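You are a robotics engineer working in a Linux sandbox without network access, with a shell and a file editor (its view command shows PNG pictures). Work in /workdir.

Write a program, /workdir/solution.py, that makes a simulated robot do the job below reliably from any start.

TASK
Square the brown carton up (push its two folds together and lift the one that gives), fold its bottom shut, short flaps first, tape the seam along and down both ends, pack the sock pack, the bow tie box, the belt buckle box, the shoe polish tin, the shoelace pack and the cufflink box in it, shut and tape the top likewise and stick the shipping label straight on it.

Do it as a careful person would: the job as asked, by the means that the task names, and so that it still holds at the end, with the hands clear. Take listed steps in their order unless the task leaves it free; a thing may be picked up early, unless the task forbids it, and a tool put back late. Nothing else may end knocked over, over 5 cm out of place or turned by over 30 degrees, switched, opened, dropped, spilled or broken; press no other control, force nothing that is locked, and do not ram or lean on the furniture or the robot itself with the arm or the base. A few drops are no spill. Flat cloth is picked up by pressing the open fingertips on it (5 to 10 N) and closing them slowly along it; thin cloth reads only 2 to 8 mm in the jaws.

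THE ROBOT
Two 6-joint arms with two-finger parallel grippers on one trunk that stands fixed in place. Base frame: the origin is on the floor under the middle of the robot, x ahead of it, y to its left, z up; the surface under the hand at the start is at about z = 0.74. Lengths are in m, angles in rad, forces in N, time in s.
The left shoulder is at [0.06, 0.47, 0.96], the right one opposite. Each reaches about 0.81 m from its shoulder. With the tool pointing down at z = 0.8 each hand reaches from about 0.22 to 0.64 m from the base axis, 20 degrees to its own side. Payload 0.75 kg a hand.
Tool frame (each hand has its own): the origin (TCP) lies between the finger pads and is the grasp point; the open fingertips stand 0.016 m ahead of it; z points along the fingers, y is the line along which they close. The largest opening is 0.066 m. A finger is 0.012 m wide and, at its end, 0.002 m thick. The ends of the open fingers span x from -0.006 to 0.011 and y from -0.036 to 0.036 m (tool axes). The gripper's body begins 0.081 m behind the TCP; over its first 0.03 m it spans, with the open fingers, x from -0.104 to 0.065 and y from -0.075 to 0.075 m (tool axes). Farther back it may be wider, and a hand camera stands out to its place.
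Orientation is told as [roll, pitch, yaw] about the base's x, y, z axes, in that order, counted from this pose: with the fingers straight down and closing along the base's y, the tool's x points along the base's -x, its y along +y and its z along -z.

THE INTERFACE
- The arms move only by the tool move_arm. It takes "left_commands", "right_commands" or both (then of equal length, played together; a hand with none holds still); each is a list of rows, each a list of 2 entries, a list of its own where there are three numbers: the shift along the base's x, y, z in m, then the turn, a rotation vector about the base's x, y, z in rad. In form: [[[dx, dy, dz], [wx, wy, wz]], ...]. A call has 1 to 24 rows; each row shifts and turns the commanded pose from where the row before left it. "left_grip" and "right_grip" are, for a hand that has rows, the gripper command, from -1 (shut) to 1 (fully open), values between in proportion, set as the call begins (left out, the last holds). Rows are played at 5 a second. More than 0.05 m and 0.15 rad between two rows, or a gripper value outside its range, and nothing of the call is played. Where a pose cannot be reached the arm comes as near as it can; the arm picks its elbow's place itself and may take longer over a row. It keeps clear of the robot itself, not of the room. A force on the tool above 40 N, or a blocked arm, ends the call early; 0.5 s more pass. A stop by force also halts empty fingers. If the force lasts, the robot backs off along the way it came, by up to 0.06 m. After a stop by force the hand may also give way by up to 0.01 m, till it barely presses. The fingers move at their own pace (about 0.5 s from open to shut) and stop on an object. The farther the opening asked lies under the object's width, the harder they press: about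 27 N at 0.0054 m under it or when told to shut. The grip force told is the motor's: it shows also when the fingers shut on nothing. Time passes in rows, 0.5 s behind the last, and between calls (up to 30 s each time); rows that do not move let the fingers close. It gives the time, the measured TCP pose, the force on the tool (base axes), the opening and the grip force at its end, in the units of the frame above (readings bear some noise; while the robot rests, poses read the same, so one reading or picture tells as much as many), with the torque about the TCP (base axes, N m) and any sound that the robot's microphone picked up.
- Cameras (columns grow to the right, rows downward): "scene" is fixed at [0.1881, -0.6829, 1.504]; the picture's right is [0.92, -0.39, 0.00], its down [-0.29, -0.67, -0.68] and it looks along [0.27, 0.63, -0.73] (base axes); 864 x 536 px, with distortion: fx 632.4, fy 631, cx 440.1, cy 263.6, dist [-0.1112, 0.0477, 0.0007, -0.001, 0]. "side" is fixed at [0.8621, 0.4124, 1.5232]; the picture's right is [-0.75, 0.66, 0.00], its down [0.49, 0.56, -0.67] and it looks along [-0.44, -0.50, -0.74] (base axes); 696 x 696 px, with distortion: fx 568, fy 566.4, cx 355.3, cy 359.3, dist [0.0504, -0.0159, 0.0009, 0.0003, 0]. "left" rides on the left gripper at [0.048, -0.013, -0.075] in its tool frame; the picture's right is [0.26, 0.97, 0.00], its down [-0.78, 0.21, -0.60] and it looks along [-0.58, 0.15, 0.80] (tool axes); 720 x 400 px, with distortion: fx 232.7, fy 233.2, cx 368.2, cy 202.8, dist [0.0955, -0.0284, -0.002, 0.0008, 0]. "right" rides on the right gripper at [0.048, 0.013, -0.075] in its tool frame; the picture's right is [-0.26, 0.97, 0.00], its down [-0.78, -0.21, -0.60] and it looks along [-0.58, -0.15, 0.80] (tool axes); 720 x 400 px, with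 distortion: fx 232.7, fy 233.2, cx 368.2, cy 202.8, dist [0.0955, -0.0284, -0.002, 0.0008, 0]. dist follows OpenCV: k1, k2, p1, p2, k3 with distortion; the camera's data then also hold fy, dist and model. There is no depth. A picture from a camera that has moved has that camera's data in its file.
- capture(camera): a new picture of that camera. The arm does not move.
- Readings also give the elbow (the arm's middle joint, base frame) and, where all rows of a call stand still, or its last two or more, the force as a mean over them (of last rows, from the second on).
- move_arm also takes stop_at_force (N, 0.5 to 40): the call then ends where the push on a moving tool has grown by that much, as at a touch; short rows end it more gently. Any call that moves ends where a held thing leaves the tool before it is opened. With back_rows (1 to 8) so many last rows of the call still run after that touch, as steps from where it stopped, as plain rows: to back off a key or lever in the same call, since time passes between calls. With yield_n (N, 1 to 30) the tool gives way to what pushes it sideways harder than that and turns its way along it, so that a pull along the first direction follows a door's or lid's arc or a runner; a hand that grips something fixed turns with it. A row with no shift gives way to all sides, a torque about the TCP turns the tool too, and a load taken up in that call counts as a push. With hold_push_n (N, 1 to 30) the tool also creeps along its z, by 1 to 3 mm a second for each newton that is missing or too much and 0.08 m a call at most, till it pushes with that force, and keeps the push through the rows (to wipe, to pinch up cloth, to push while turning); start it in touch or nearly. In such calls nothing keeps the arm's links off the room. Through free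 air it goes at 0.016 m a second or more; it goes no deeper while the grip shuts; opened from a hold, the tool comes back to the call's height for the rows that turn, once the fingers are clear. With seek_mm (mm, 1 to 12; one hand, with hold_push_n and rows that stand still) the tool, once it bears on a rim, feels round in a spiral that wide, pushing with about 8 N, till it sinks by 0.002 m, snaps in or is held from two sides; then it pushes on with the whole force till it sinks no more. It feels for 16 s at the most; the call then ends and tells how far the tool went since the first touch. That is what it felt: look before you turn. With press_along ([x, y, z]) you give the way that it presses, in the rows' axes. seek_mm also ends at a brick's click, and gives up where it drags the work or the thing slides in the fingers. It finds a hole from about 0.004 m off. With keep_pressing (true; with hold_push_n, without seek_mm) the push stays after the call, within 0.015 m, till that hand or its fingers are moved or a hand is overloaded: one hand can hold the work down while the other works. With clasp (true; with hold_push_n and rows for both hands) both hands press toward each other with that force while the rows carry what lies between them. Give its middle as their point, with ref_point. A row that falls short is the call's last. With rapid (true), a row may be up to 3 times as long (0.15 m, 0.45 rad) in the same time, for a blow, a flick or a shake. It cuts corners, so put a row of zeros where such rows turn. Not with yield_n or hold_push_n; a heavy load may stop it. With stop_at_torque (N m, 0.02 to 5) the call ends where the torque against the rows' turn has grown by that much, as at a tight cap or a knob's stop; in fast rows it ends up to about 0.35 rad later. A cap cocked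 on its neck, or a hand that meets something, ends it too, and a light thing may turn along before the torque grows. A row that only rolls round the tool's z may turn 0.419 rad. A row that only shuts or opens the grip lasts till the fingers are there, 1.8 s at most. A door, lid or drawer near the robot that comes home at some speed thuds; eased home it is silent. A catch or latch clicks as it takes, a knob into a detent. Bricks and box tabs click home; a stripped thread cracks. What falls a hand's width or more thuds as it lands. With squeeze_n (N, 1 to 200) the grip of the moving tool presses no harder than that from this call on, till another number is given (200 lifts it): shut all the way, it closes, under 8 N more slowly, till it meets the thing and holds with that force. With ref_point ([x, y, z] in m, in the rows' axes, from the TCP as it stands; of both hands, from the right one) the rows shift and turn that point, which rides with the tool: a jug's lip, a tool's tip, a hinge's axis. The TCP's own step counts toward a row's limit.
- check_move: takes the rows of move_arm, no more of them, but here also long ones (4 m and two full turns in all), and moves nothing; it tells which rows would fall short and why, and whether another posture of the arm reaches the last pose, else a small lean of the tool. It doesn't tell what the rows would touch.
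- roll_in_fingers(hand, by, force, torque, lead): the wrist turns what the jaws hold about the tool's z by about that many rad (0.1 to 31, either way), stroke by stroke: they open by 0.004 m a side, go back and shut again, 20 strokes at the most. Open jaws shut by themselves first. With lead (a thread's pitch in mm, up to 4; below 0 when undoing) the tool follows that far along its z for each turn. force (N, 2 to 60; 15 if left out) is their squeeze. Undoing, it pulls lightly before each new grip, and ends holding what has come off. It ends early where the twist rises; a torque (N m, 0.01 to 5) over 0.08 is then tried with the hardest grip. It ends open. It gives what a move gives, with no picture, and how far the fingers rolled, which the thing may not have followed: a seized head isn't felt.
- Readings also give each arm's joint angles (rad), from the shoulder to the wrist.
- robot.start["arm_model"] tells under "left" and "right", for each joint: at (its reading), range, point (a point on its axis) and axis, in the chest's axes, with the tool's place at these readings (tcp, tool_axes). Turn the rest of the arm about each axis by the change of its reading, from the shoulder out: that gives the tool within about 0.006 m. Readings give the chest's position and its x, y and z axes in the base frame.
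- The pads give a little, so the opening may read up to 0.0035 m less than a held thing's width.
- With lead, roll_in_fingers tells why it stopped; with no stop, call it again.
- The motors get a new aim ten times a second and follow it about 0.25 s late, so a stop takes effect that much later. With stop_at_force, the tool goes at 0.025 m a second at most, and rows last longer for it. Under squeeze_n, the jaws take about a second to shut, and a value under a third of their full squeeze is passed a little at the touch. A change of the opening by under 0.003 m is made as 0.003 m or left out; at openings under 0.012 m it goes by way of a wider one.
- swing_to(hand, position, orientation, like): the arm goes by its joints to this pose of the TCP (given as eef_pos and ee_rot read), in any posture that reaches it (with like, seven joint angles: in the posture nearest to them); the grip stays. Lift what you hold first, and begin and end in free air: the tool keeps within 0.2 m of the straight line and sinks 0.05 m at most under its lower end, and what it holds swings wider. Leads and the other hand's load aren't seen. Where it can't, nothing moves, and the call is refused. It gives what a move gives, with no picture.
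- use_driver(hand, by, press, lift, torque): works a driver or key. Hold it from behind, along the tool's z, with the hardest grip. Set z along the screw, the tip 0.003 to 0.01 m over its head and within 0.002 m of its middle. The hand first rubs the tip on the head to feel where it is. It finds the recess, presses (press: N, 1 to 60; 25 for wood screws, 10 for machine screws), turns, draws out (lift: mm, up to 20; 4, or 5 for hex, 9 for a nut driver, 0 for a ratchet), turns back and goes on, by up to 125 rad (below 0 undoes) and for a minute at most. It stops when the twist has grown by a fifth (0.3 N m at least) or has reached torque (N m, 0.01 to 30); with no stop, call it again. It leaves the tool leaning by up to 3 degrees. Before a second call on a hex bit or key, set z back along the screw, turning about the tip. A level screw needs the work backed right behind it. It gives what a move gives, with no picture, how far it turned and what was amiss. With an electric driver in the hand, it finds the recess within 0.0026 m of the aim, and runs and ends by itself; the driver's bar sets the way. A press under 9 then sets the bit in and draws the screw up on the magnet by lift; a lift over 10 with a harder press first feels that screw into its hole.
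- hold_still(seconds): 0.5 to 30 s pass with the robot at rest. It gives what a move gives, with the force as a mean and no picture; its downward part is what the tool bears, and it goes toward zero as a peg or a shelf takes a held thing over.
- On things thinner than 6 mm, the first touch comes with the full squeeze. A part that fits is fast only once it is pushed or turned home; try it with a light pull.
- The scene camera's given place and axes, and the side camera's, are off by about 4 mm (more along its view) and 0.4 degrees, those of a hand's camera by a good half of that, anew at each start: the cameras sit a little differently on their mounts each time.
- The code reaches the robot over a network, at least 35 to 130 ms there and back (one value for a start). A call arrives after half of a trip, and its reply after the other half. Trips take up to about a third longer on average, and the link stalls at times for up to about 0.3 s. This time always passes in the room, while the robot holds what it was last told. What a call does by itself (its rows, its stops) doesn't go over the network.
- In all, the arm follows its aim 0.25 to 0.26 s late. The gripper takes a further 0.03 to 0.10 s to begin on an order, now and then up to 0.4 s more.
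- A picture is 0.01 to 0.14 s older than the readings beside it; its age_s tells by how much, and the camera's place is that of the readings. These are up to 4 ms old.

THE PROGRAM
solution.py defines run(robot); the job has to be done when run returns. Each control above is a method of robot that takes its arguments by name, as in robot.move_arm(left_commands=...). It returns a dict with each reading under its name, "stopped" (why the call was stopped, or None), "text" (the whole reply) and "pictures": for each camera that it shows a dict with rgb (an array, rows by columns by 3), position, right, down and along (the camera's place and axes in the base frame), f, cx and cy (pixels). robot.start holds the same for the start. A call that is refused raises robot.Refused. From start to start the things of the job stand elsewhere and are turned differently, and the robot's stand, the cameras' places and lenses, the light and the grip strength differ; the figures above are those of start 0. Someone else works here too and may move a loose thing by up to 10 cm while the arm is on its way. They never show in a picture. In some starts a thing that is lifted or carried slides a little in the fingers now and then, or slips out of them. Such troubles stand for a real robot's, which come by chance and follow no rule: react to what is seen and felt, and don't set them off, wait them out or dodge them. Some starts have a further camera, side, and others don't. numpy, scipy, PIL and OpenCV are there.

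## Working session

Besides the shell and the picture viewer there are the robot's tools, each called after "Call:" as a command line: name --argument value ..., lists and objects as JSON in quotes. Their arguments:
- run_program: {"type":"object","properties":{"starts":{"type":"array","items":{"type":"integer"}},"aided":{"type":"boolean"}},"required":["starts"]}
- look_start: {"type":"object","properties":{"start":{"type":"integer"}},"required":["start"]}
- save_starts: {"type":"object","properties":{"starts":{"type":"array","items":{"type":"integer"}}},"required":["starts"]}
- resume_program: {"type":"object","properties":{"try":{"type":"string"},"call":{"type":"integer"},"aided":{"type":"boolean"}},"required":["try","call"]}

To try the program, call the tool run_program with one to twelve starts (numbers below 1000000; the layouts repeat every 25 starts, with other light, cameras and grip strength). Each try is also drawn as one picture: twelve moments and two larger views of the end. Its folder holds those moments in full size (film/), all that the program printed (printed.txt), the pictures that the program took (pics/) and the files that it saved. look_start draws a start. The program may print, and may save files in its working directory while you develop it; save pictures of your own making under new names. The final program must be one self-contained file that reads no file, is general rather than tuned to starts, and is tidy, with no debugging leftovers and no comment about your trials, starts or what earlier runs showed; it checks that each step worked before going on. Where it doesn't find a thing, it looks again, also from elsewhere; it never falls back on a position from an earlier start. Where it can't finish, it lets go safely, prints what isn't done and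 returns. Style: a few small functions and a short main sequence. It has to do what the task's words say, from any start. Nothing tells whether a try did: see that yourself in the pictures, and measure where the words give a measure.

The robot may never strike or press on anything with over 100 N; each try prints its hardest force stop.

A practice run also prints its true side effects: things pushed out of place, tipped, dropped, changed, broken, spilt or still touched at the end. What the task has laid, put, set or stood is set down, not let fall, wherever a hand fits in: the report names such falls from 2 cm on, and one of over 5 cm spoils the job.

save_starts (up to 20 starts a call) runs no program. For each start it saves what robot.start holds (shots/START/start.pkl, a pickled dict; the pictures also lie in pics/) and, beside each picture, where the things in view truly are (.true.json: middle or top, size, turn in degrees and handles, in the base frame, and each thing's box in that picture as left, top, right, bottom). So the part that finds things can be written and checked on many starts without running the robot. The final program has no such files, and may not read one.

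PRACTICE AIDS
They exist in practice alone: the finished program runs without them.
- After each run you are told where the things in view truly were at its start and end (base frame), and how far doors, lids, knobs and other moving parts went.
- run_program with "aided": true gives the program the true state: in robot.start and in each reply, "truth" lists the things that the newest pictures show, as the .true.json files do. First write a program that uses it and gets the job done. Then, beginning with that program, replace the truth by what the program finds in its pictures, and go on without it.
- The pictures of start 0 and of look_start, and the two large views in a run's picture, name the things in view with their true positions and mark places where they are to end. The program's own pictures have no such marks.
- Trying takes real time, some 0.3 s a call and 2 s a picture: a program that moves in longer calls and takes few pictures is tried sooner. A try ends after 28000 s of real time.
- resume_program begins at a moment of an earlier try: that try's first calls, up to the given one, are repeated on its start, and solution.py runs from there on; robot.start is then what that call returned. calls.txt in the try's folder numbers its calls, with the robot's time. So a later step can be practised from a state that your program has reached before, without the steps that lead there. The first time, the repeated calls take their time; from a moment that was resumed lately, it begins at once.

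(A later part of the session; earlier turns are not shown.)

View /workdir/v/m.png

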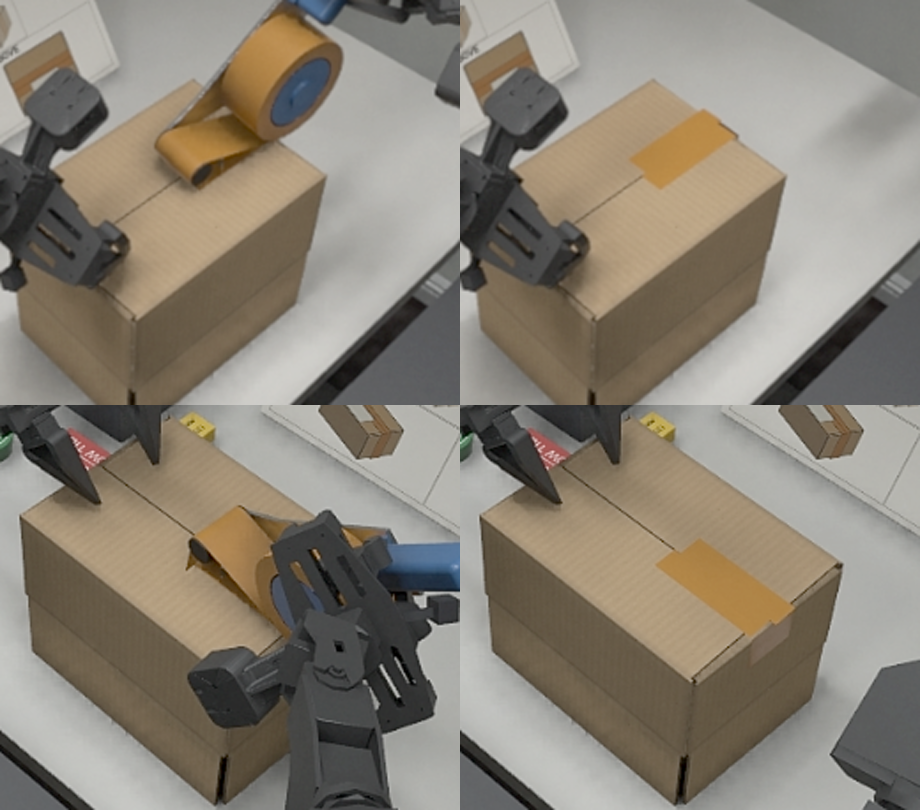

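```bash
cd /workdir; ls dev; wc -l dev/*.py
```

```text
a1.py
a2.py
a3.py
a4.py
a5.py
a6.py
a7.py
a8.py
arm.py
base.py
cam.py
cl.py
dry.py
e1.py
e10.py
e11.py
e12.py
e13.py
e14.py
e15.py
e16.py
e17.py
e2.py
e3.py
e4.py
e5.py
e6.py
e7.py
e8.py
e9.py
fl.py
gun.py
kin.py
lg
mk.sh
mont.py
plan.py
t.py
tv.py
vis.py
   26 dev/a1.py
   11 dev/a2.py
   15 dev/a3.py
   26 dev/a4.py
   11 dev/a5.py
   11 dev/a6.py
   25 dev/a7.py
   11 dev/a8.py
  136 dev/arm.py
   59 dev/base.py
   20 dev/cam.py
   18 dev/cl.py
   14 dev/dry.py
   10 dev/e1.py
   11 dev/e10.py
   13 dev/e11.py
   16 dev/e12.py
   13 dev/e13.py
   16 dev/e14.py
    9 dev/e15.py
   10 dev/e16.py
    8 dev/e17.py
   23 dev/e2.py
   10 dev/e3.py
   14 dev/e4.py
   26 dev/e5.py
   14 dev/e6.py
   11 dev/e7.py
    9 dev/e8.py
   17 dev/e9.py
    9 dev/fl.py
   17 dev/gun.py
   40 dev/kin.py
   25 dev/mont.py
   61 dev/plan.py
    4 dev/t.py
    6 dev/tv.py
   86 dev/vis.py
  861 total
```

```bash
cd /workdir; cat dev/kin.py dev/cam.py dev/arm.py
```

```text
import numpy as np
from scipy.spatial.transform import Rotation as Rot
DOWN=np.diag([-1.,1,-1])
SIDE={'left':-1,'right':1}
LO=np.array([-3.054,-1.815,0.035,-3.054,-1.833,-3.054]); HI=np.array([3.054,1.222,3.107,3.054,2.199,3.054])
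UPPER=np.array([0.05955,0,0.3]); FORE=0.3; WRIST=0.1997
FLANGE=np.array([[0,0,1.],[0,1,0],[-1,0,0]])
def rx(a): c,s=np.cos(a),np.sin(a); return np.array([[1,0,0],[0,c,-s],[0,s,c]])
def ry(a): c,s=np.cos(a),np.sin(a); return np.array([[c,0,s],[0,1,0],[-s,0,c]])
def rz(a): c,s=np.cos(a),np.sin(a); return np.array([[c,-s,0],[s,c,0],[0,0,1]])
def rv(w): return Rot.from_rotvec(w).as_matrix()
def logr(R): return Rot.from_matrix(R).as_rotvec()
def unit(v): v=np.asarray(v,float); return v/np.linalg.norm(v)
def shoulder(h): return np.array([0.06,-0.47*SIDE[h],0.96])
def chain(h,q):
    s=SIDE[h]; p0=shoulder(h)
    A=rz(s*q[0]); B=A@ry(q[1]); e=p0+B@UPPER
    C=B@ry(q[2]-np.pi/2); w=e+C[:,0]*FORE
    D=C@rx(s*q[3]); E=D@ry(q[4]); F=E@rx(s*q[5])
    pts=[p0,p0,e,w,w,w]; ax=[s*A[:,2],A[:,1],B[:,1],s*C[:,0],D[:,1],s*E[:,0]]
    return w+F[:,0]*WRIST, F@FLANGE, np.array(pts), np.array(ax)
def fk(h,q): return chain(h,q)[:2]
def ik(h,p,R,near):
    s=SIDE[h]; w=p-R[:,2]*WRIST-shoulder(h)
    yaw=np.arctan2(w[1],w[0]); r=np.hypot(w[0],w[1]); d=np.hypot(r,w[2]); L=np.linalg.norm(UPPER)
    if d>L+FORE-1e-4: return None
    a=np.arccos((L*L+d*d-FORE**2)/(2*L*d)); b=np.arccos((L*L+FORE**2-d*d)/(2*L*FORE))
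    off=np.arctan2(UPPER[0],UPPER[2])
    q1=np.pi/2-np.arctan2(w[2],r)-a-off; q2=np.pi-b+off
    M=(rz(yaw)@ry(q1+q2-np.pi/2)).T@R@FLANGE.T
    best=None
    for g in (1,-1):
        q4=g*np.arccos(np.clip(M[0,0],-1,1)); q3=np.arctan2(g*M[1,0],-g*M[2,0]); q5=np.arctan2(g*M[0,1],g*M[0,2])
        q=np.array([s*yaw,q1,q2,s*q3,q4,s*q5])
        if best is None or np.abs(q-near).sum()<np.abs(best-near).sum(): best=q
    return best
def joints(r,h): return np.delete(np.array(r[h+'_joint angles']),2)
def pose(r,h): return np.array(r[h+'_eef_pos']), Rot.from_euler('xyz',r[h+'_ee_rot']).as_matrix()@DOWN
def tool(z,y):
    z=unit(z); y=unit(y-z*np.dot(y,z)); return np.column_stack([np.cross(y,z),y,z])
import cv2
def Kmat(c): return np.array([[c['f'],0,c['cx']],[0,c.get('fy',c['f']),c['cy']],[0,0,1.]])
def caxes(c):
    U,_,V=np.linalg.svd(np.column_stack([c['right'],c['down'],c['along']])); return U@V
def project(c,P):
    X=(np.atleast_2d(P)-np.array(c['position']))@caxes(c)
    x,y=X[:,0]/X[:,2],X[:,1]/X[:,2]; k1,k2,p1,p2,k3=c.get('dist',[0]*5); r=x*x+y*y; g=1+k1*r+k2*r*r+k3*r**3
    return np.column_stack([c['f']*(x*g+2*p1*x*y+p2*(r+2*x*x))+c['cx'],c.get('fy',c['f'])*(y*g+p1*(r+2*y*y)+2*p2*x*y)+c['cy']])
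def rays(c,uv):
    n=cv2.undistortPointsIter(np.array(uv,float).reshape(-1,1,2),Kmat(c),np.array(c.get('dist',[0]*5),float),None,None,(3,30,1e-8)).reshape(-1,2)
    return np.column_stack([n,np.ones(len(n))])@caxes(c).T
def onplane(c,uv,z):
    d=rays(c,uv); o=np.array(c['position']); return o+d*((z-o[2])/d[:,2:3])
def loadpic(f):
    import json
    c=json.load(open(f[:-4]+'.json')); c['rgb']=cv2.imread(f)[:,:,::-1].copy(); return c
def ortho(c,x0,x1,y0,y1,z,res=0.001):
    xs=np.arange(x1,x0,-res); ys=np.arange(y1,y0,-res); X,Y=np.meshgrid(xs,ys,indexing='ij')
    uv=project(c,np.column_stack([X.ravel(),Y.ravel(),np.full(X.size,z)])).astype(np.float32).reshape(X.shape+(2,))
    return cv2.remap(c['rgb'],uv[...,0],uv[...,1],cv2.INTER_CUBIC)
FRICTION=np.array([5.,13,10,5,3,7])*1e-3; GIVE=np.array([12.5,6,4,13,7,20])*1e-3
class Unreachable(Exception): pass
class Arm:
    push=np.zeros(3); pushed=np.zeros(3); lever=np.zeros(3); grip=1; held=np.zeros((0,4))
    def __init__(s,name,r):
        s.name=name; s.q=joints(r,name); s.way=np.zeros(6); s.bias=np.zeros(6); s.cal=np.zeros(18); s.sent=(pose(r,name)[0]+[0,0,0.008],DOWN); s.load=None
    def true(s,q=None,cal=None):
        c=s.cal if cal is None else cal; p,R=fk(s.name,(s.q if q is None else q)+c[:6]); o=shoulder(s.name); B=rv(c[9:12])
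        return o+B@(p-o)+c[6:9],B@R
    def solve(s,P,near=None):
        c=s.cal; o=shoulder(s.name); B=rv(c[9:12]).T; q=ik(s.name,o+B@(P[0]-c[6:9]-o),B@P[1],(s.q if near is None else near)+c[:6])
        if q is None: raise Unreachable(f'{s.name} {P[0]}')
        q=q-c[:6]
        if (q<LO+0.03).any() or (q>HI-0.03).any() or q[2]<0.5: raise Unreachable(f'{s.name} {P[0]} {q}')
        return q
    def follow(s,P,q0):
        try:
            q=s.solve(P,q0)
            if np.abs(q-q0).max()<0.3: return q
        except Unreachable:
            if abs(q0[4])>0.3: raise
        q=q0.copy()
        for _ in range(6):
            p,R=s.true(q); _,_,pts,ax=chain(s.name,q+s.cal[:6]); J=np.vstack([np.cross(ax,p-pts).T*1000,ax.T*60,np.eye(6)*3])
            q=np.clip(q+np.linalg.lstsq(J,np.concatenate([(P[0]-p)*1000,logr(P[1]@R.T)*60,(q0-q)*3]),rcond=None)[0],LO+0.03,HI-0.03)
        p,R=s.true(q)
        if np.linalg.norm(p-P[0])>0.002 or np.linalg.norm(logr(P[1]@R.T))>0.06: raise Unreachable(f'{s.name} {P[0]} {q}')
        return q
    def track(s,poses,step=0.03,turn=0.1,q=None):
        q=s.q if q is None else q; a=s.true(q); out=[]
        for b in poses:
            d=b[0]-a[0]; t=logr(b[1]@a[1].T); n=int(max(np.linalg.norm(d)/step,np.linalg.norm(t)/turn))+1
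            for k in range(1,n+1): q=s.follow((a[0]+d*k/n,rv(t*k/n)@a[1]),q); out.append(q)
            a=b
        return out
    def sweep(s,q,start=None):
        a=s.q if start is None else start; n=int(np.abs(q-a).max()/0.1)+1
        return [a+(q-a)*k/n for k in range(1,n+1)]
    def sag(s,q):
        p,R,pts,ax=chain(s.name,q); tau=lambda P: np.cross(P-pts,[0,0,-1.]).__mul__(ax).sum(1)
        out=tau(p-0.1*R[:,2])*[0,0.055,0.0,0.16,0.12,0]
        if s.load is not None: out+=tau(p+R@s.load[0])*s.load[1]*GIVE
        return out
    def aim(s,q,part=1):
        d=q-s.q; s.way=np.clip(s.way+d/0.002,-1,1); s.q=q; p,R,pts,ax=chain(s.name,q); F=np.array(s.pushed)*(1-part)+np.array(s.push)*part
        if part==1: s.pushed=s.push
        return fk(s.name,np.clip(q+FRICTION*s.way-s.sag(q)+s.bias+GIVE*(np.cross(ax,p+R@s.lever-pts)@F),LO+0.005,HI-0.005))
    def read(s,r): return ik(s.name,*pose(r,s.name),joints(r,s.name))
class Rig:
    def __init__(s,robot):
        s.robot=robot; s.r=robot.start; s.L=Arm('left',s.r); s.R=Arm('right',s.r); s.arms={'left':s.L,'right':s.R}; s.fixed={n:np.zeros(6) for n in ('scene','side') if n in s.r['pictures']}
    def other(s,a): return s.L if a is s.R else s.R
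    def call(s,name,**kw):
        for h,a in s.arms.items(): a.grip=kw.get(h+'_grip',a.grip)
        r=getattr(s.robot,name)(**kw)
        if 'clock' in r: s.r=r
        return r
    def play(s,left=None,right=None,**kw):
        paths={a:list(p) for a,p in ((s.L,left),(s.R,right)) if p is not None}; n=max(len(p) for p in paths.values()); rows={a:[] for a in paths}
        for k in range(n):
            goal={a:a.aim(p[min(k,len(p)-1)],(k+1)/n) for a,p in paths.items()}
            delta={a:(g[0]-a.sent[0],logr(g[1]@a.sent[1].T)) for a,g in goal.items()}
            m=int(max(max(np.linalg.norm(d)/0.049,np.linalg.norm(t)/0.148) for d,t in delta.values()))+1
            for a,(d,t) in delta.items(): rows[a]+=[[(d/m).tolist(),(t/m).tolist()]]*m; a.sent=goal[a]
        for k in range(0,len(rows[a]),24):
            r=s.call('move_arm',**{a.name+'_commands':v[k:k+24] for a,v in rows.items()},**kw)
            if r['stopped'] or 'out of reach' in r['text']:
                for a in paths: a.sent=pose(r,a.name); a.q=a.read(r); a.way[:]=0; a.push=a.pushed=np.zeros(3)
                return False
        return True
    def go(s,left=None,right=None,step=0.03,turn=0.1,**kw):
        t={a.name:a.track(p if isinstance(p,list) else [p],step,turn) for a,p in ((s.L,left),(s.R,right)) if p is not None}
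        return s.play(**t,**kw)
    def settle(s,*arms,tol=0.002,tries=3):
        for _ in range(tries):
            todo={}
            for a in arms:
                q=a.read(s.r); e=a.q-q; (p,R),(p2,R2)=a.true(),a.true(q)
                if np.linalg.norm(p-p2)<tol and np.linalg.norm(logr(R@R2.T))<tol*5: continue
                big=np.abs(e)>0.0015; a.bias+=np.clip(e,-0.03,0.03)*big; a.way=np.where(big,np.where(a.way*e<0,0.7*np.sign(e),a.way),a.way); todo[a.name]=[a.q]
            if not todo: return
            s.play(**todo)
    def swing(s,a,q):
        g=a.aim(q); e=Rot.from_matrix(g[1]@DOWN.T).as_euler('xyz')
        s.call('swing_to',hand=a.name,position=g[0].tolist(),orientation=e.tolist(),like=np.insert(q,2,0).tolist()); a.sent=g
    def slew(s,a,goal):
        """Straight joint move; rows can't pass through the stretched wrist, so the arm swings there."""
        path=a.sweep(goal)
        while path:
            bent=lambda q:abs(q[4])>0.3; n=next((k for k,q in enumerate(path) if not bent(q)),len(path))
            if n and bent(a.q):
                if not s.play(**{a.name:path[:n]}): return False
            else:
                n=min(next((k+1 for k,q in enumerate(path) if bent(q)),len(path)),10); s.swing(a,path[n-1])
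            path=path[n:]
        return True
    def at(s,a): return a.true(a.read(s.r))
    def shoot(s,name):
        c=dict(s.call('capture',camera=name)['pictures'][name],name=name)
        if name in SIDE: c['q']=s.arms[name].read(s.r); c['read']=pose(s.r,name)
        return c
    def camera(s,c,cal=None):
        if c['name'] in SIDE:
            a=s.arms[c['name']]; cal=a.cal if cal is None else cal; p,R=a.true(c['q'],cal); p0,R0=c['read']; o=R0.T@(np.array(c['position'])-p0)+cal[12:15]
            A=R@rv(cal[15:18])@R0.T@caxes(c); return dict(c,position=p+R@o,right=A[:,0],down=A[:,1],along=A[:,2])
        cal=s.fixed[c['name']] if cal is None else cal
        return moved(c,rv(cal[3:]),cal[:3],np.array(c['position']))
    def look(s,name): return s.camera(s.shoot(name))
HAND_CAM={'left':np.array([0.048,-0.013,-0.075]),'right':np.array([0.048,0.013,-0.075])}
def view_pose(h,target,eye,roll):
    """tool pose whose camera, at eye, has target a little above the fingers"""
    look=unit(target-eye); s=unit(np.cross([0,0,1.],(target-shoulder(h))*[1,1,0])); R=tool(look,s)@rz(roll)@ry(0.5)
    return eye-R@HAND_CAM[h],R
PARK={'left':np.array([-0.1,-0.35,1.9,0,1.4,0]),'right':np.array([-0.1,-0.35,1.9,0,1.4,0])}
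ARM_SIGMA=np.array([.015,.015,.015,.05,.05,.04]+[.008]*3+[.008]*3+[.002]*3+[.004]*3); FIXED_SIGMA=np.array([.005]*3+[.006]*3)
def flat_boxes(x): return carton_boxes(np.array([x[0],x[1],TABLE+BOARD]),rz(x[2]),np.radians(2.2))
def calibrate(rig,flat):
    mid=np.array([flat[0],flat[1],TABLE])+rz(flat[2])@[0,-0.085,0]; shots=[]
    for a in (rig.R,rig.L):
        u=unit((mid-shoulder(a.name))*[1,1,0]); v=np.cross([0,0,1.],u); far=np.linalg.norm((mid-shoulder(a.name))[:2])
        for back,side,up,roll in [(0.10,0,0.33,0),(0.12,0.1,0.28,1.3),(0.22,0.12,0.24,0.3),(0.22,-0.12,0.24,-0.3),(0.12,-0.1,0.28,-1.3),(0.0,0,0.27,-2.2),(0.26,0,0.22,0)]:
            for extra in (0,0.04,0.08,0.12,0.16,0.2,0.25,0.3):
                try:
                    eye=mid-u*(back+extra)+v*side+[0,0,up]; eye[0]=min(eye[0],0.52); P=view_pose(a.name,mid,eye,roll); q=a.solve(P,np.array([0,0,1.5,0,1,0]))
                    if q[2]>0.8: break
                except Unreachable: q=None
            if q is None: continue
            rig.play(**{a.name:a.sweep(q)}); shots.append(rig.shoot(a.name))
        rig.play(**{a.name:a.sweep(PARK[a.name])})
    shots+=[rig.shoot(n) for n in rig.fixed]
    part={'left':slice(3,21),'right':slice(21,39),'scene':slice(39,45),'side':slice(45,51)}; sigma=np.concatenate([[.02,.02,.05],ARM_SIGMA,ARM_SIGMA,FIXED_SIGMA,FIXED_SIGMA])
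    x,inl,n,sd=fit(np.concatenate([flat,np.zeros(48)]),sigma,flat_boxes,[(card_map(c),lambda x,c=c:rig.camera(c,x[part[c['name']]])) for c in shots],(35,20,8,4,3))
    for h in SIDE: rig.arms[h].cal=x[part[h]]
    for k in rig.fixed: rig.fixed[k]=x[part[k]]
    log('calib',x[:3],inl,n,'\n',np.round(x[3:21]*1000),'\n',np.round(x[21:39]*1000),'\n',np.round(x[39:]*1000))
    return x[:3]
```

```bash
cd /workdir; cat dev/vis.py dev/plan.py dev/base.py dev/mk.sh dev/dry.py dev/lg dev/tv.py
```

```text
from scipy.optimize import least_squares
from scipy.ndimage import map_coordinates
TABLE=0.74; BOARD=0.0035; LONG=0.24; SHORT=0.17; TALL=0.106; FLAP=0.085
def carton_boxes(p,R,angle,bottom=(0,0,0,0),top=(0,0,0,0)):
    """frame: x bottom->top, y along the long side, z from front wall to back wall; origin middle of front wall's inner face.
    walls order: front,left,back,right"""
    d=SHORT*np.array([0,-np.cos(angle),np.sin(angle)]); A=np.array([0,-LONG/2,0]); c=[A,-A,-A+d,A+d]; X=np.array([1.,0,0]); out=[]
    for i in range(4):
        a,b=c[i],c[(i+1)%4]; L=np.linalg.norm(b-a); e=(b-a)/L; n=np.cross(X,e); m=(a+b)/2-n*BOARD/2; hh=TALL/2-(i%2)*0.004
        out.append((m,np.column_stack([X,e,n]),np.array([hh,L/2,BOARD/2])))
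        for s,f in ((-1,bottom[i]),(1,top[i])):
            u=s*X*np.cos(f)+n*np.sin(f)
            out.append((m+s*hh*X+u*FLAP/2,np.column_stack([u,e,np.cross(u,e)]),np.array([FLAP/2,L/2-0.002-0.001*(i%2),BOARD/2])))
    return [(p+R@m,R@M,h) for m,M,h in out]
def hits(o,d,boxes):
    best=np.full(len(d),np.inf); face=np.full(len(d),-1)
    for k,(m,M,h) in enumerate(boxes):
        a=(o-m)@M; b=d@M; b[b==0]=1e-12; t1=(-np.sign(b)*h-a)/b; t2=(np.sign(b)*h-a)/b
        t=t1.max(1); ok=(t<t2.min(1))&(t>0)&(t<best); best[ok]=t[ok]; face[ok]=3*k+t1.argmax(1)[ok]
    return best,face
def edge_samples(boxes,step=0.008):
    ids=[];loc=[];tan=[]
    for k,(m,M,h) in enumerate(boxes):
        for a in range(3):
            n=int(2*h[a]/step)
            if n<2: continue
            for s1 in (-1,1):
                for s2 in (-1,1):
                    P=np.zeros((n,3)); P[:,a]=((np.arange(n)+.5)/n*2-1)*h[a]; P[:,(a+1)%3]=s1*h[(a+1)%3]; P[:,(a+2)%3]=s2*h[(a+2)%3]
                    ids+= [k]*n; loc.append(P); tan.append(np.tile(np.eye(3)[a],(n,1)))
    return np.array(ids),np.vstack(loc),np.vstack(tan)
def place(boxes,ids,loc):
    m=np.array([b[0] for b in boxes]); M=np.array([b[1] for b in boxes]); return m[ids]+np.einsum('nij,nj->ni',M[ids],loc)
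def outline(c,boxes,hide=()):
    ids,loc,tan=edge_samples(boxes); P=place(boxes,ids,loc); o=np.array(c['position']); X=(P-o)@caxes(c)
    H,W=c['rgb'].shape[:2]; k=(X[:,2]>0.02)&(np.abs(X[:,0])<X[:,2]*W*0.55/c['f'])&(np.abs(X[:,1])<X[:,2]*H*0.55/c['f'])
    ids,loc,tan,P=ids[k],loc[k],tan[k],P[k]
    if not len(ids): return ids,loc,np.zeros((0,2)),np.zeros((0,2))
    uv=project(c,P); t=project(c,place(boxes,ids,loc+tan*0.001))-uv; n=t[:,::-1]*[1,-1]/np.maximum(np.linalg.norm(t,axis=1),1e-9)[:,None]
    a=hits(o,rays(c,uv+0.3*n),boxes)[1]>=0; b=hits(o,rays(c,uv-0.3*n),boxes)[1]>=0
    n[a]*=-1; k=(a!=b)&(hits(o,rays(c,uv+4*n),boxes)[1]<0)&(uv>3).all(1)&(uv<[W-4,H-4]).all(1)
    if len(hide): k&=hits(o,P-o,hide)[0]>1
    return ids[k],loc[k],uv[k],n[k]
def balance(c):
    im=cv2.GaussianBlur(c['rgb'].astype(np.float32),(0,0),0.7)+2; s=im[::4,::4].reshape(-1,3); L=np.log(s); g=s[:,1]
    k=(np.abs(L[:,0]-L[:,2]-0.08)<0.25)&(np.abs(L[:,0]+L[:,2]-2*L[:,1])<0.16)&(g>70); k&=g>np.percentile(g[k],60) if k.sum()>100 else k
    return im/(np.median(s[k],0) if k.sum()>50 else np.array([150,146,137.]))
def ramp(x,a,b): return np.clip((x-a)/(b-a),0,1)
def card_map(c):
    im=balance(c); L=np.log(im); warm=L[...,0]-L[...,2]; green=L[...,1]-0.6*L[...,0]-0.4*L[...,2]; v=im.max(2)
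    card=ramp(warm,0.1,0.4)*ramp(np.abs(green),0.22,0.14)*ramp(warm,1.0,0.85)
    dark=((v<0.42)&(card<0.6))|(v<0.16); blind=cv2.dilate(cv2.morphologyEx(dark.astype(np.uint8),cv2.MORPH_OPEN,np.ones((7,7))),np.ones((5,5)))
    return np.maximum(card,ramp(v,0.55,0.25)),blind
def find_edges(maps,uv,n,reach,k=4):
    S,blind=maps; t=np.arange(-reach-k,reach+k+1); xy=uv[:,None]+t[None,:,None]*n[:,None]; co=[xy[...,1],xy[...,0]]
    s=map_coordinates(S,co,order=1,mode='nearest'); b=map_coordinates(blind,co,order=0,cval=1)
    cs=np.cumsum(np.pad(s,((0,0),(1,0))),1); cb=np.cumsum(np.pad(b.astype(float),((0,0),(1,0))),1); i=np.arange(k,len(t)-k)
    r=((cs[:,i]-cs[:,i-k])-(cs[:,i+k+1]-cs[:,i+1]))/k; r[cb[:,i+k+1]-cb[:,i-k]>0]=0
    j=(r-0.25*np.abs(t[i])/reach).argmax(1); a=np.arange(len(uv)); ok=r[a,j]>0.5
    w=np.maximum(s[:,:-1]-s[:,1:],0)*(np.abs(t[:-1]+.5-t[i][j][:,None])<2.6); at=(w*(t[:-1]+.5)).sum(1)/np.maximum(w.sum(1),1e-6)
    return ok&(w.sum(1)>0.3),uv+at[:,None]*n
def moved(c,M,d,about):
    A=M@caxes(c); return dict(c,position=about+M@(np.array(c['position'])-about)+d,right=A[:,0],down=A[:,1],along=A[:,2])
def fit(x,sigma,model,views,reaches=(25,14,7,4,3),mean=None):
    """views: (maps, camera(x))"""
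    mean=x.copy() if mean is None else mean
    for reach in reaches:
        boxes=model(x); M=[]; tot=0
        for maps,cam in views:
            ids,loc,uv,n=outline(cam(x),boxes)
            if not len(ids): continue
            ok,at=find_edges(maps,uv,n,reach); M.append((cam,ids[ok],loc[ok],at[ok],n[ok])); tot+=(map_coordinates(maps[1],uv.T[::-1],order=0)==0).sum()
        def res(x):
            boxes=model(x); r=np.concatenate([((project(cam(x),place(boxes,ids,loc))-at)*n).sum(1) for cam,ids,loc,at,n in M]); s=max(reach/4,0.8)
            return r,s
        def cost(x):
            r,s=res(x); return np.concatenate([np.sign(r)*np.sqrt(np.log1p((r/s)**2))*0.5,(x-mean)/sigma])
        sol=least_squares(cost,x,x_scale=sigma,max_nfev=12); x=sol.x
    r=res(x)[0]; return x,(np.abs(r)<1.5).sum()/max(tot,1),len(r),np.sqrt(np.diag(np.linalg.inv(sol.jac.T@sol.jac)))
def draw(c,boxes,im=None,col=(0,255,0)):
    im=c['rgb'][:,:,::-1].copy() if im is None else im
    ids,loc,tan=edge_samples(boxes,0.003); P=place(boxes,ids,loc); o=np.array(c['position']); X=(P-o)@caxes(c)
    k=(hits(o,P-o,boxes)[0]>0.995)&(X[:,2]>0.02)&(np.abs(X[:,0])<1.8*X[:,2])&(np.abs(X[:,1])<1.2*X[:,2])
    for u in project(c,P[k]).round().astype(int):
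        if 0<=u[0]<im.shape[1] and 0<=u[1]<im.shape[0]: im[u[1],u[0]]=col
    return im
FINGER=np.array([[.002,.002,.012,.005],[.001,.005,-.002,.010],[0,.008,-.02,.016],[.012,.011,-.043,.016],[-.012,.011,-.043,.016],[0,.01,-.065,.021]])
PALM=np.array([[0,y,-.086,.023] for y in (-.058,-.03,0,.03,.058)]+[[0,0,-.115,.04],[0,.03,-.115,.028],[0,-.03,-.115,.028],[0,0,-.16,.035],[0,0,-.2,.042],[-.094,0,-.112,.033],[-.055,0,-.125,.02],[.055,0,-.08,.016],[.04,0,-.095,.016]])
def block(lo,hi): lo,hi=np.array(lo,float),np.array(hi,float); return (lo+hi)/2,np.eye(3),(hi-lo)/2
ROOM=[block([-1,-2,0],[2,2,TABLE]),block([-.5,-.62,0],[.16,.62,.83])]
def body(arm,q):
    """Spheres (x, y, z, radius) that cover the arm, its hand and what the hand holds."""
    p,R,pts,_=chain(arm.name,q+arm.cal[:6]); f=FINGER+[0,0.0165*(arm.grip+1),0,0]; hand=np.vstack([f,f*[1,-1,1,1],PALM,arm.held])
    s=np.linspace(0,1,7)[:-1,None]; links=np.vstack([pts[2]+(pts[3]-pts[2])*s,pts[2]+(pts[0]-pts[2])*s[1:4]])
    return np.vstack([np.column_stack([p+hand[:,:3]@R.T,hand[:,3]]),np.column_stack([links,np.full(len(links),.042)])])
def stack(boxes): return tuple(np.array([b[k] for b in boxes]) for k in range(3))
def gaps(spheres,boxes):
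    m,M,h=boxes; d=np.abs(np.einsum('sbi,bij->sbj',spheres[:,None,:3]-m,M))-h
    return np.linalg.norm(np.maximum(d,0),axis=2)+np.minimum(d.max(2),0)-spheres[:,3:]
def apart(a,b): return (np.linalg.norm(a[:,None,:3]-b[None,:,:3],axis=2)-a[:,3:]-b[:,3]).min()
def route(arm,goal,other,boxes,margin=0.025,start=None):
    """Corners of a joint path to goal that keeps clear of the boxes and of the other arm."""
    start=arm.q if start is None else start; boxes=stack(ROOM+boxes); them=body(other,other.q); rng=np.random.default_rng(0)
    def room(q): s=body(arm,q); return np.append(gaps(s,boxes).min(0),apart(s,them)-0.015)
    ends=[(q,room(q)) for q in (start,goal)]
    def free(q):
        need=np.minimum.reduce([np.minimum(margin,r-0.004+0.03*np.abs(q-e).max()) for e,r in ends])
        return (room(q)>=need).all()
    def clear(a,b):
        n=int(np.abs((b-a)*[1,1,1,.5,.6,.35]).max()/0.035)+1
        return all(free(a+(b-a)*k/n) for k in sorted(range(1,n+1),key=lambda k:-(k&-k)))
    way=[start,goal]
    if not clear(start,goal):
        trees=[[(start,None)],[(goal,None)]]; way=None
        for k in range(1500):
            A,B=trees[k%2],trees[1-k%2]; q=start+(goal-start)*rng.random()+rng.normal(size=6)*[.3,.35,.3,.5,.5,.5]*(1+k/300)+[0,-.25,0,0,0,0]
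            q=np.clip(q,LO+[1.6,.7,.55,.05,.05,.05],HI-[1,.05,.3,.05,.05,.05]); a=min(A,key=lambda n:np.abs(n[0]-q).sum())
            q=a[0]+(q-a[0])*min(1,rng.uniform(0.15,1.5)/np.abs(q-a[0]).max())
            if not clear(a[0],q): continue
            A.append((q,a)); b=min(B,key=lambda n:np.abs(n[0]-q).sum())
            if clear(q,b[0]):
                back=lambda n:[n[0]]+(back(n[1]) if n[1] else []); way=(back(A[-1])[::-1]+back(b))[::1-2*(k%2)]; break
        if way is None: raise Unreachable(f'no free way for the {arm.name} arm')
        for _ in range(2):
            way=[q for a,b in zip(way,way[1:]) for q in (a,(a+b)/2)]+[goal]; i=0
            while i<len(way)-2:
                j=next(j for j in range(len(way)-1,i,-1) if j==i+1 or clear(way[i],way[j])); way=way[:i+1]+way[j:]; i+=1
    return way[1:]
BRANCHES=np.array([[0,0,1.5,0,1,0],[0,0,1.5,0,-1,0],[0,0,1.5,2,1,-2],[0,0,1.5,-2,1,2],[0,0,1.5,2,-1,-2],[0,0,1.5,-2,-1,2],[0,0,1.5,2,1,2],[0,0,1.5,-2,1,-2]])
def posture(arm,poses):
    """Joints for the first pose from which all the poses can be followed, and the whole joint path."""
    best=None; seen=[]; err=None
    for near in BRANCHES:
        try:
            q=arm.solve(poses[0],near)
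            if any(np.abs(q-o).max()<0.01 for o in seen): continue
            seen.append(q); t=np.array([q]+arm.track(poses[1:],q=q))
        except Unreachable as e: err=e; continue
        c=np.abs(np.diff(t,axis=0)).sum()+0.3*np.abs(q-arm.q).sum()+0.5*np.abs(t[:,3]).max()
        if best is None or c<best[0]: best=(c,t)
    if best is None: raise err
    return best[1]
def travel(rig,arm,poses,boxes,**kw):
    """Bring an arm through free air to the first of the poses (or to given joints)."""
    goal=poses if isinstance(poses,np.ndarray) else posture(arm,poses)[0]
    if kw: rig.play(**{arm.name:[arm.q]*3},**kw)
    return all(rig.slew(arm,q) for q in route(arm,goal,rig.other(arm),boxes))
import sys, os, pickle, json, glob, time
LOG=open('log.txt','w')
def log(*a):
    print(*a,file=LOG); LOG.flush()
np.set_printoptions(precision=4,suppress=True,linewidth=200)
TRUTH={}; NOW={}; COUNT=[0]; REC=[]
_call=Rig.call
def _logged(s,name,**kw):
    COUNT[0]+=1; r=_call(s,name,**kw)
    NOW.clear()
    for t in r.get('truth',[]): TRUTH[t['name']]=t; NOW[t['name']]=t
    if name=='capture': log(COUNT[0],'capture',kw['camera']); return r
    REC.append((COUNT[0],name,{h:(a.q.copy(),a.way.copy(),a.bias.copy(),a.sent,a.read(r) if 'clock' in r else None,a.load,r.get(h+'_force'),r.get(h+'_moment')) for h,a in s.arms.items()}))
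    for h,a in s.arms.items():
        if h+'_commands' in kw or kw.get('hand')==h:
            q=a.read(r)
            if q is None: q=joints(r,h)
            p,R=a.true(q); p0,R0=a.true()
            log(COUNT[0],h[0],'at',np.round(p,3),'err',np.round((p-p0)*1000).astype(int),'rot',np.round(logr(R@R0.T)*1000).astype(int),'F',r[h+'_force'],'w',r[h+'_width'],'q',np.round(q,2))
    extra=[l for l in r['text'].split('\n') if not l.startswith(('left_','right_','chest','clock','left joints allow','right joints allow','stops so far'))]
    if extra: log('   !!',extra)
    return r
Rig.call=_logged
def state(tag=''):
    f=lambda *ns:' '.join(('%g'%NOW['brown carton '+n]['now'] if 'brown carton '+n in NOW else '.') for n in ns); c=NOW.get('brown carton'); g=NOW.get('blue tape gun')
    W=('front','left','back','right')
    log('  ##',COUNT[0],tag,c and (c['centre'],c['yaw'],c['tilt']),'inside',NOW.get('brown carton inside',{}).get('top'),'| wall',f('right wall','left wall'),'| bot',f(*[w+' bottom flap' for w in W]),'| top',f(*[w+' top flap' for w in W]),'| gun',g and (g['centre'],g['yaw'],g['tilt'],g.get('handles')))
def snap(rig,tag='',cams=('scene','side')):
    seen={}
    for c in cams:
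        if c in SIDE or c in rig.fixed: rig.shoot(c); seen.update(NOW)
    NOW.update(seen); state(tag)
def checkpoint(rig,tag,**data):
    robot=rig.robot; rig.robot=None; r=rig.r; rig.r={k:v for k,v in r.items() if k!='pictures'}
    pickle.dump((COUNT[0],{k:(v.__dict__ if isinstance(v,Arm) else v) for k,v in rig.__dict__.items() if k!='arms'},data,TRUTH),open(f'ck_{tag}.pkl','wb')); rig.robot=robot; rig.r=r
    pickle.dump(REC,open('rec.pkl','wb')); log('CHECKPOINT',tag,COUNT[0])
def restore(robot,run,tag):
    f=sorted(glob.glob(f'/workdir/runs/{run}*/ck_{tag}.pkl'))[0]; n,d,data,T=pickle.load(open(f,'rb')); COUNT[0]=n; TRUTH.update(T)
    rig=Rig.__new__(Rig); rig.__dict__.update(d); rig.robot=robot
    for k in 'LR': a=Arm.__new__(Arm); a.__dict__.update(d[k]); setattr(rig,k,a)
    rig.arms={'left':rig.L,'right':rig.R}; return rig,data
rad=np.radians; deg=np.degrees
def tip(P,R,y=0): return (np.array(P,float)-R@[0.002,y,0.016],R)
def up(P,z): return (P[0]+[0,0,z],P[1])
def branch(a,poses):
    best=None
    for near in ([0,0,1.5,0,1,0],[0,0,1.5,0,-1,0],[0,0,1.5,2,1,-2],[0,0,1.5,-2,1,2],[0,0,1.5,2,-1,-2],[0,0,1.5,-2,-1,2]):
        try: q=a.solve(poses[0],np.array(near,float)); t=np.array([q]+a.track(poses[1:],q=q))
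        except Unreachable as e: err=e; continue
        c=np.abs(np.diff(t,axis=0)).sum()+0.3*np.abs(q-a.q).sum()
        if best is None or c<best[0]: best=(c,q)
    if best is None: raise err
    return best[1]
def clutter():
    out=[]
    for n,t in TRUTH.items():
        if 'carton' in n or 'centre' not in t or 'size' not in t or 'gun' in n or 'label' in n and 'feeder' not in n: continue
        out.append((np.array(t['centre']),rz(rad(t.get('yaw',0))),np.array(t['size'])/2))
    return out+[block([.68,-.5,.74],[1,.1,1.03]),block([.27,-.5,.74],[.61,-.36,.8])]
#!/bin/bash
cd /workdir; cat dev/kin.py dev/cam.py dev/vis.py dev/arm.py dev/plan.py dev/base.py "$@" > solution.py; python3 -m py_compile solution.py
#!/usr/bin/env python3
"""dry run of solution.py with an ideal robot (catches reach errors). usage: dry.py [start]"""
import os,sys,pickle,numpy as np
os.makedirs('/tmp/dry',exist_ok=True); os.chdir('/tmp/dry'); G={'__name__':'x'}; exec(open('/workdir/solution.py').read(),G)
st=pickle.load(open(f'/workdir/shots/{sys.argv[1] if len(sys.argv)>1 else 24}/start.pkl','rb'))
def call(s,name,**kw):
    r=dict(st,stopped=None)
    for h,a in s.arms.items(): a.grip=kw.get(h+'_grip',a.grip)
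    for h,a in s.arms.items():
        p,R=G['fk'](h,a.q); r[h+'_eef_pos']=p; r[h+'_ee_rot']=G['Rot'].from_matrix(R@G['DOWN'].T).as_euler('xyz'); r[h+'_joint angles']=np.insert(a.q,2,0)
    s.r=r; G['NOW'].update(G['TRUTH']); return r
G['Rig'].call=call
class R: start=st
G['run'](R()); print('dry ok')
#!/bin/bash
d=$(ls -d /workdir/runs/* | sort -V | tail -1); [ -n "$2" ] && d=$(ls -d /workdir/runs/$2* | head -1)
grep -v capture $d/log.txt | grep -E "${1:-.}" | sed 's/  */ /g; s/, /,/g' | cut -c1-${W:-210}; tail -5 $d/printed.txt
import cv2,numpy as np,glob,sys,os
run=sorted(glob.glob('/workdir/runs/*'))[-1]; fs=sorted(glob.glob(run+'/pics/*.png')); n=int(sys.argv[1]) if len(sys.argv)>1 else 3
g=lambda im:(255*(im/255.)**0.65).astype(np.uint8)
A=[cv2.resize(g(cv2.imread(f))[110:330,380:630],(460,405),interpolation=cv2.INTER_CUBIC) for f in fs if 'scene' in f][-n:]
B=[cv2.resize(g(cv2.imread(f))[270:500,290:550],(460,405),interpolation=cv2.INTER_CUBIC) for f in fs if 'side' in f][-n:]
cv2.imwrite('/workdir/v/m.png',np.vstack([np.hstack(A),np.hstack(B)]))
```

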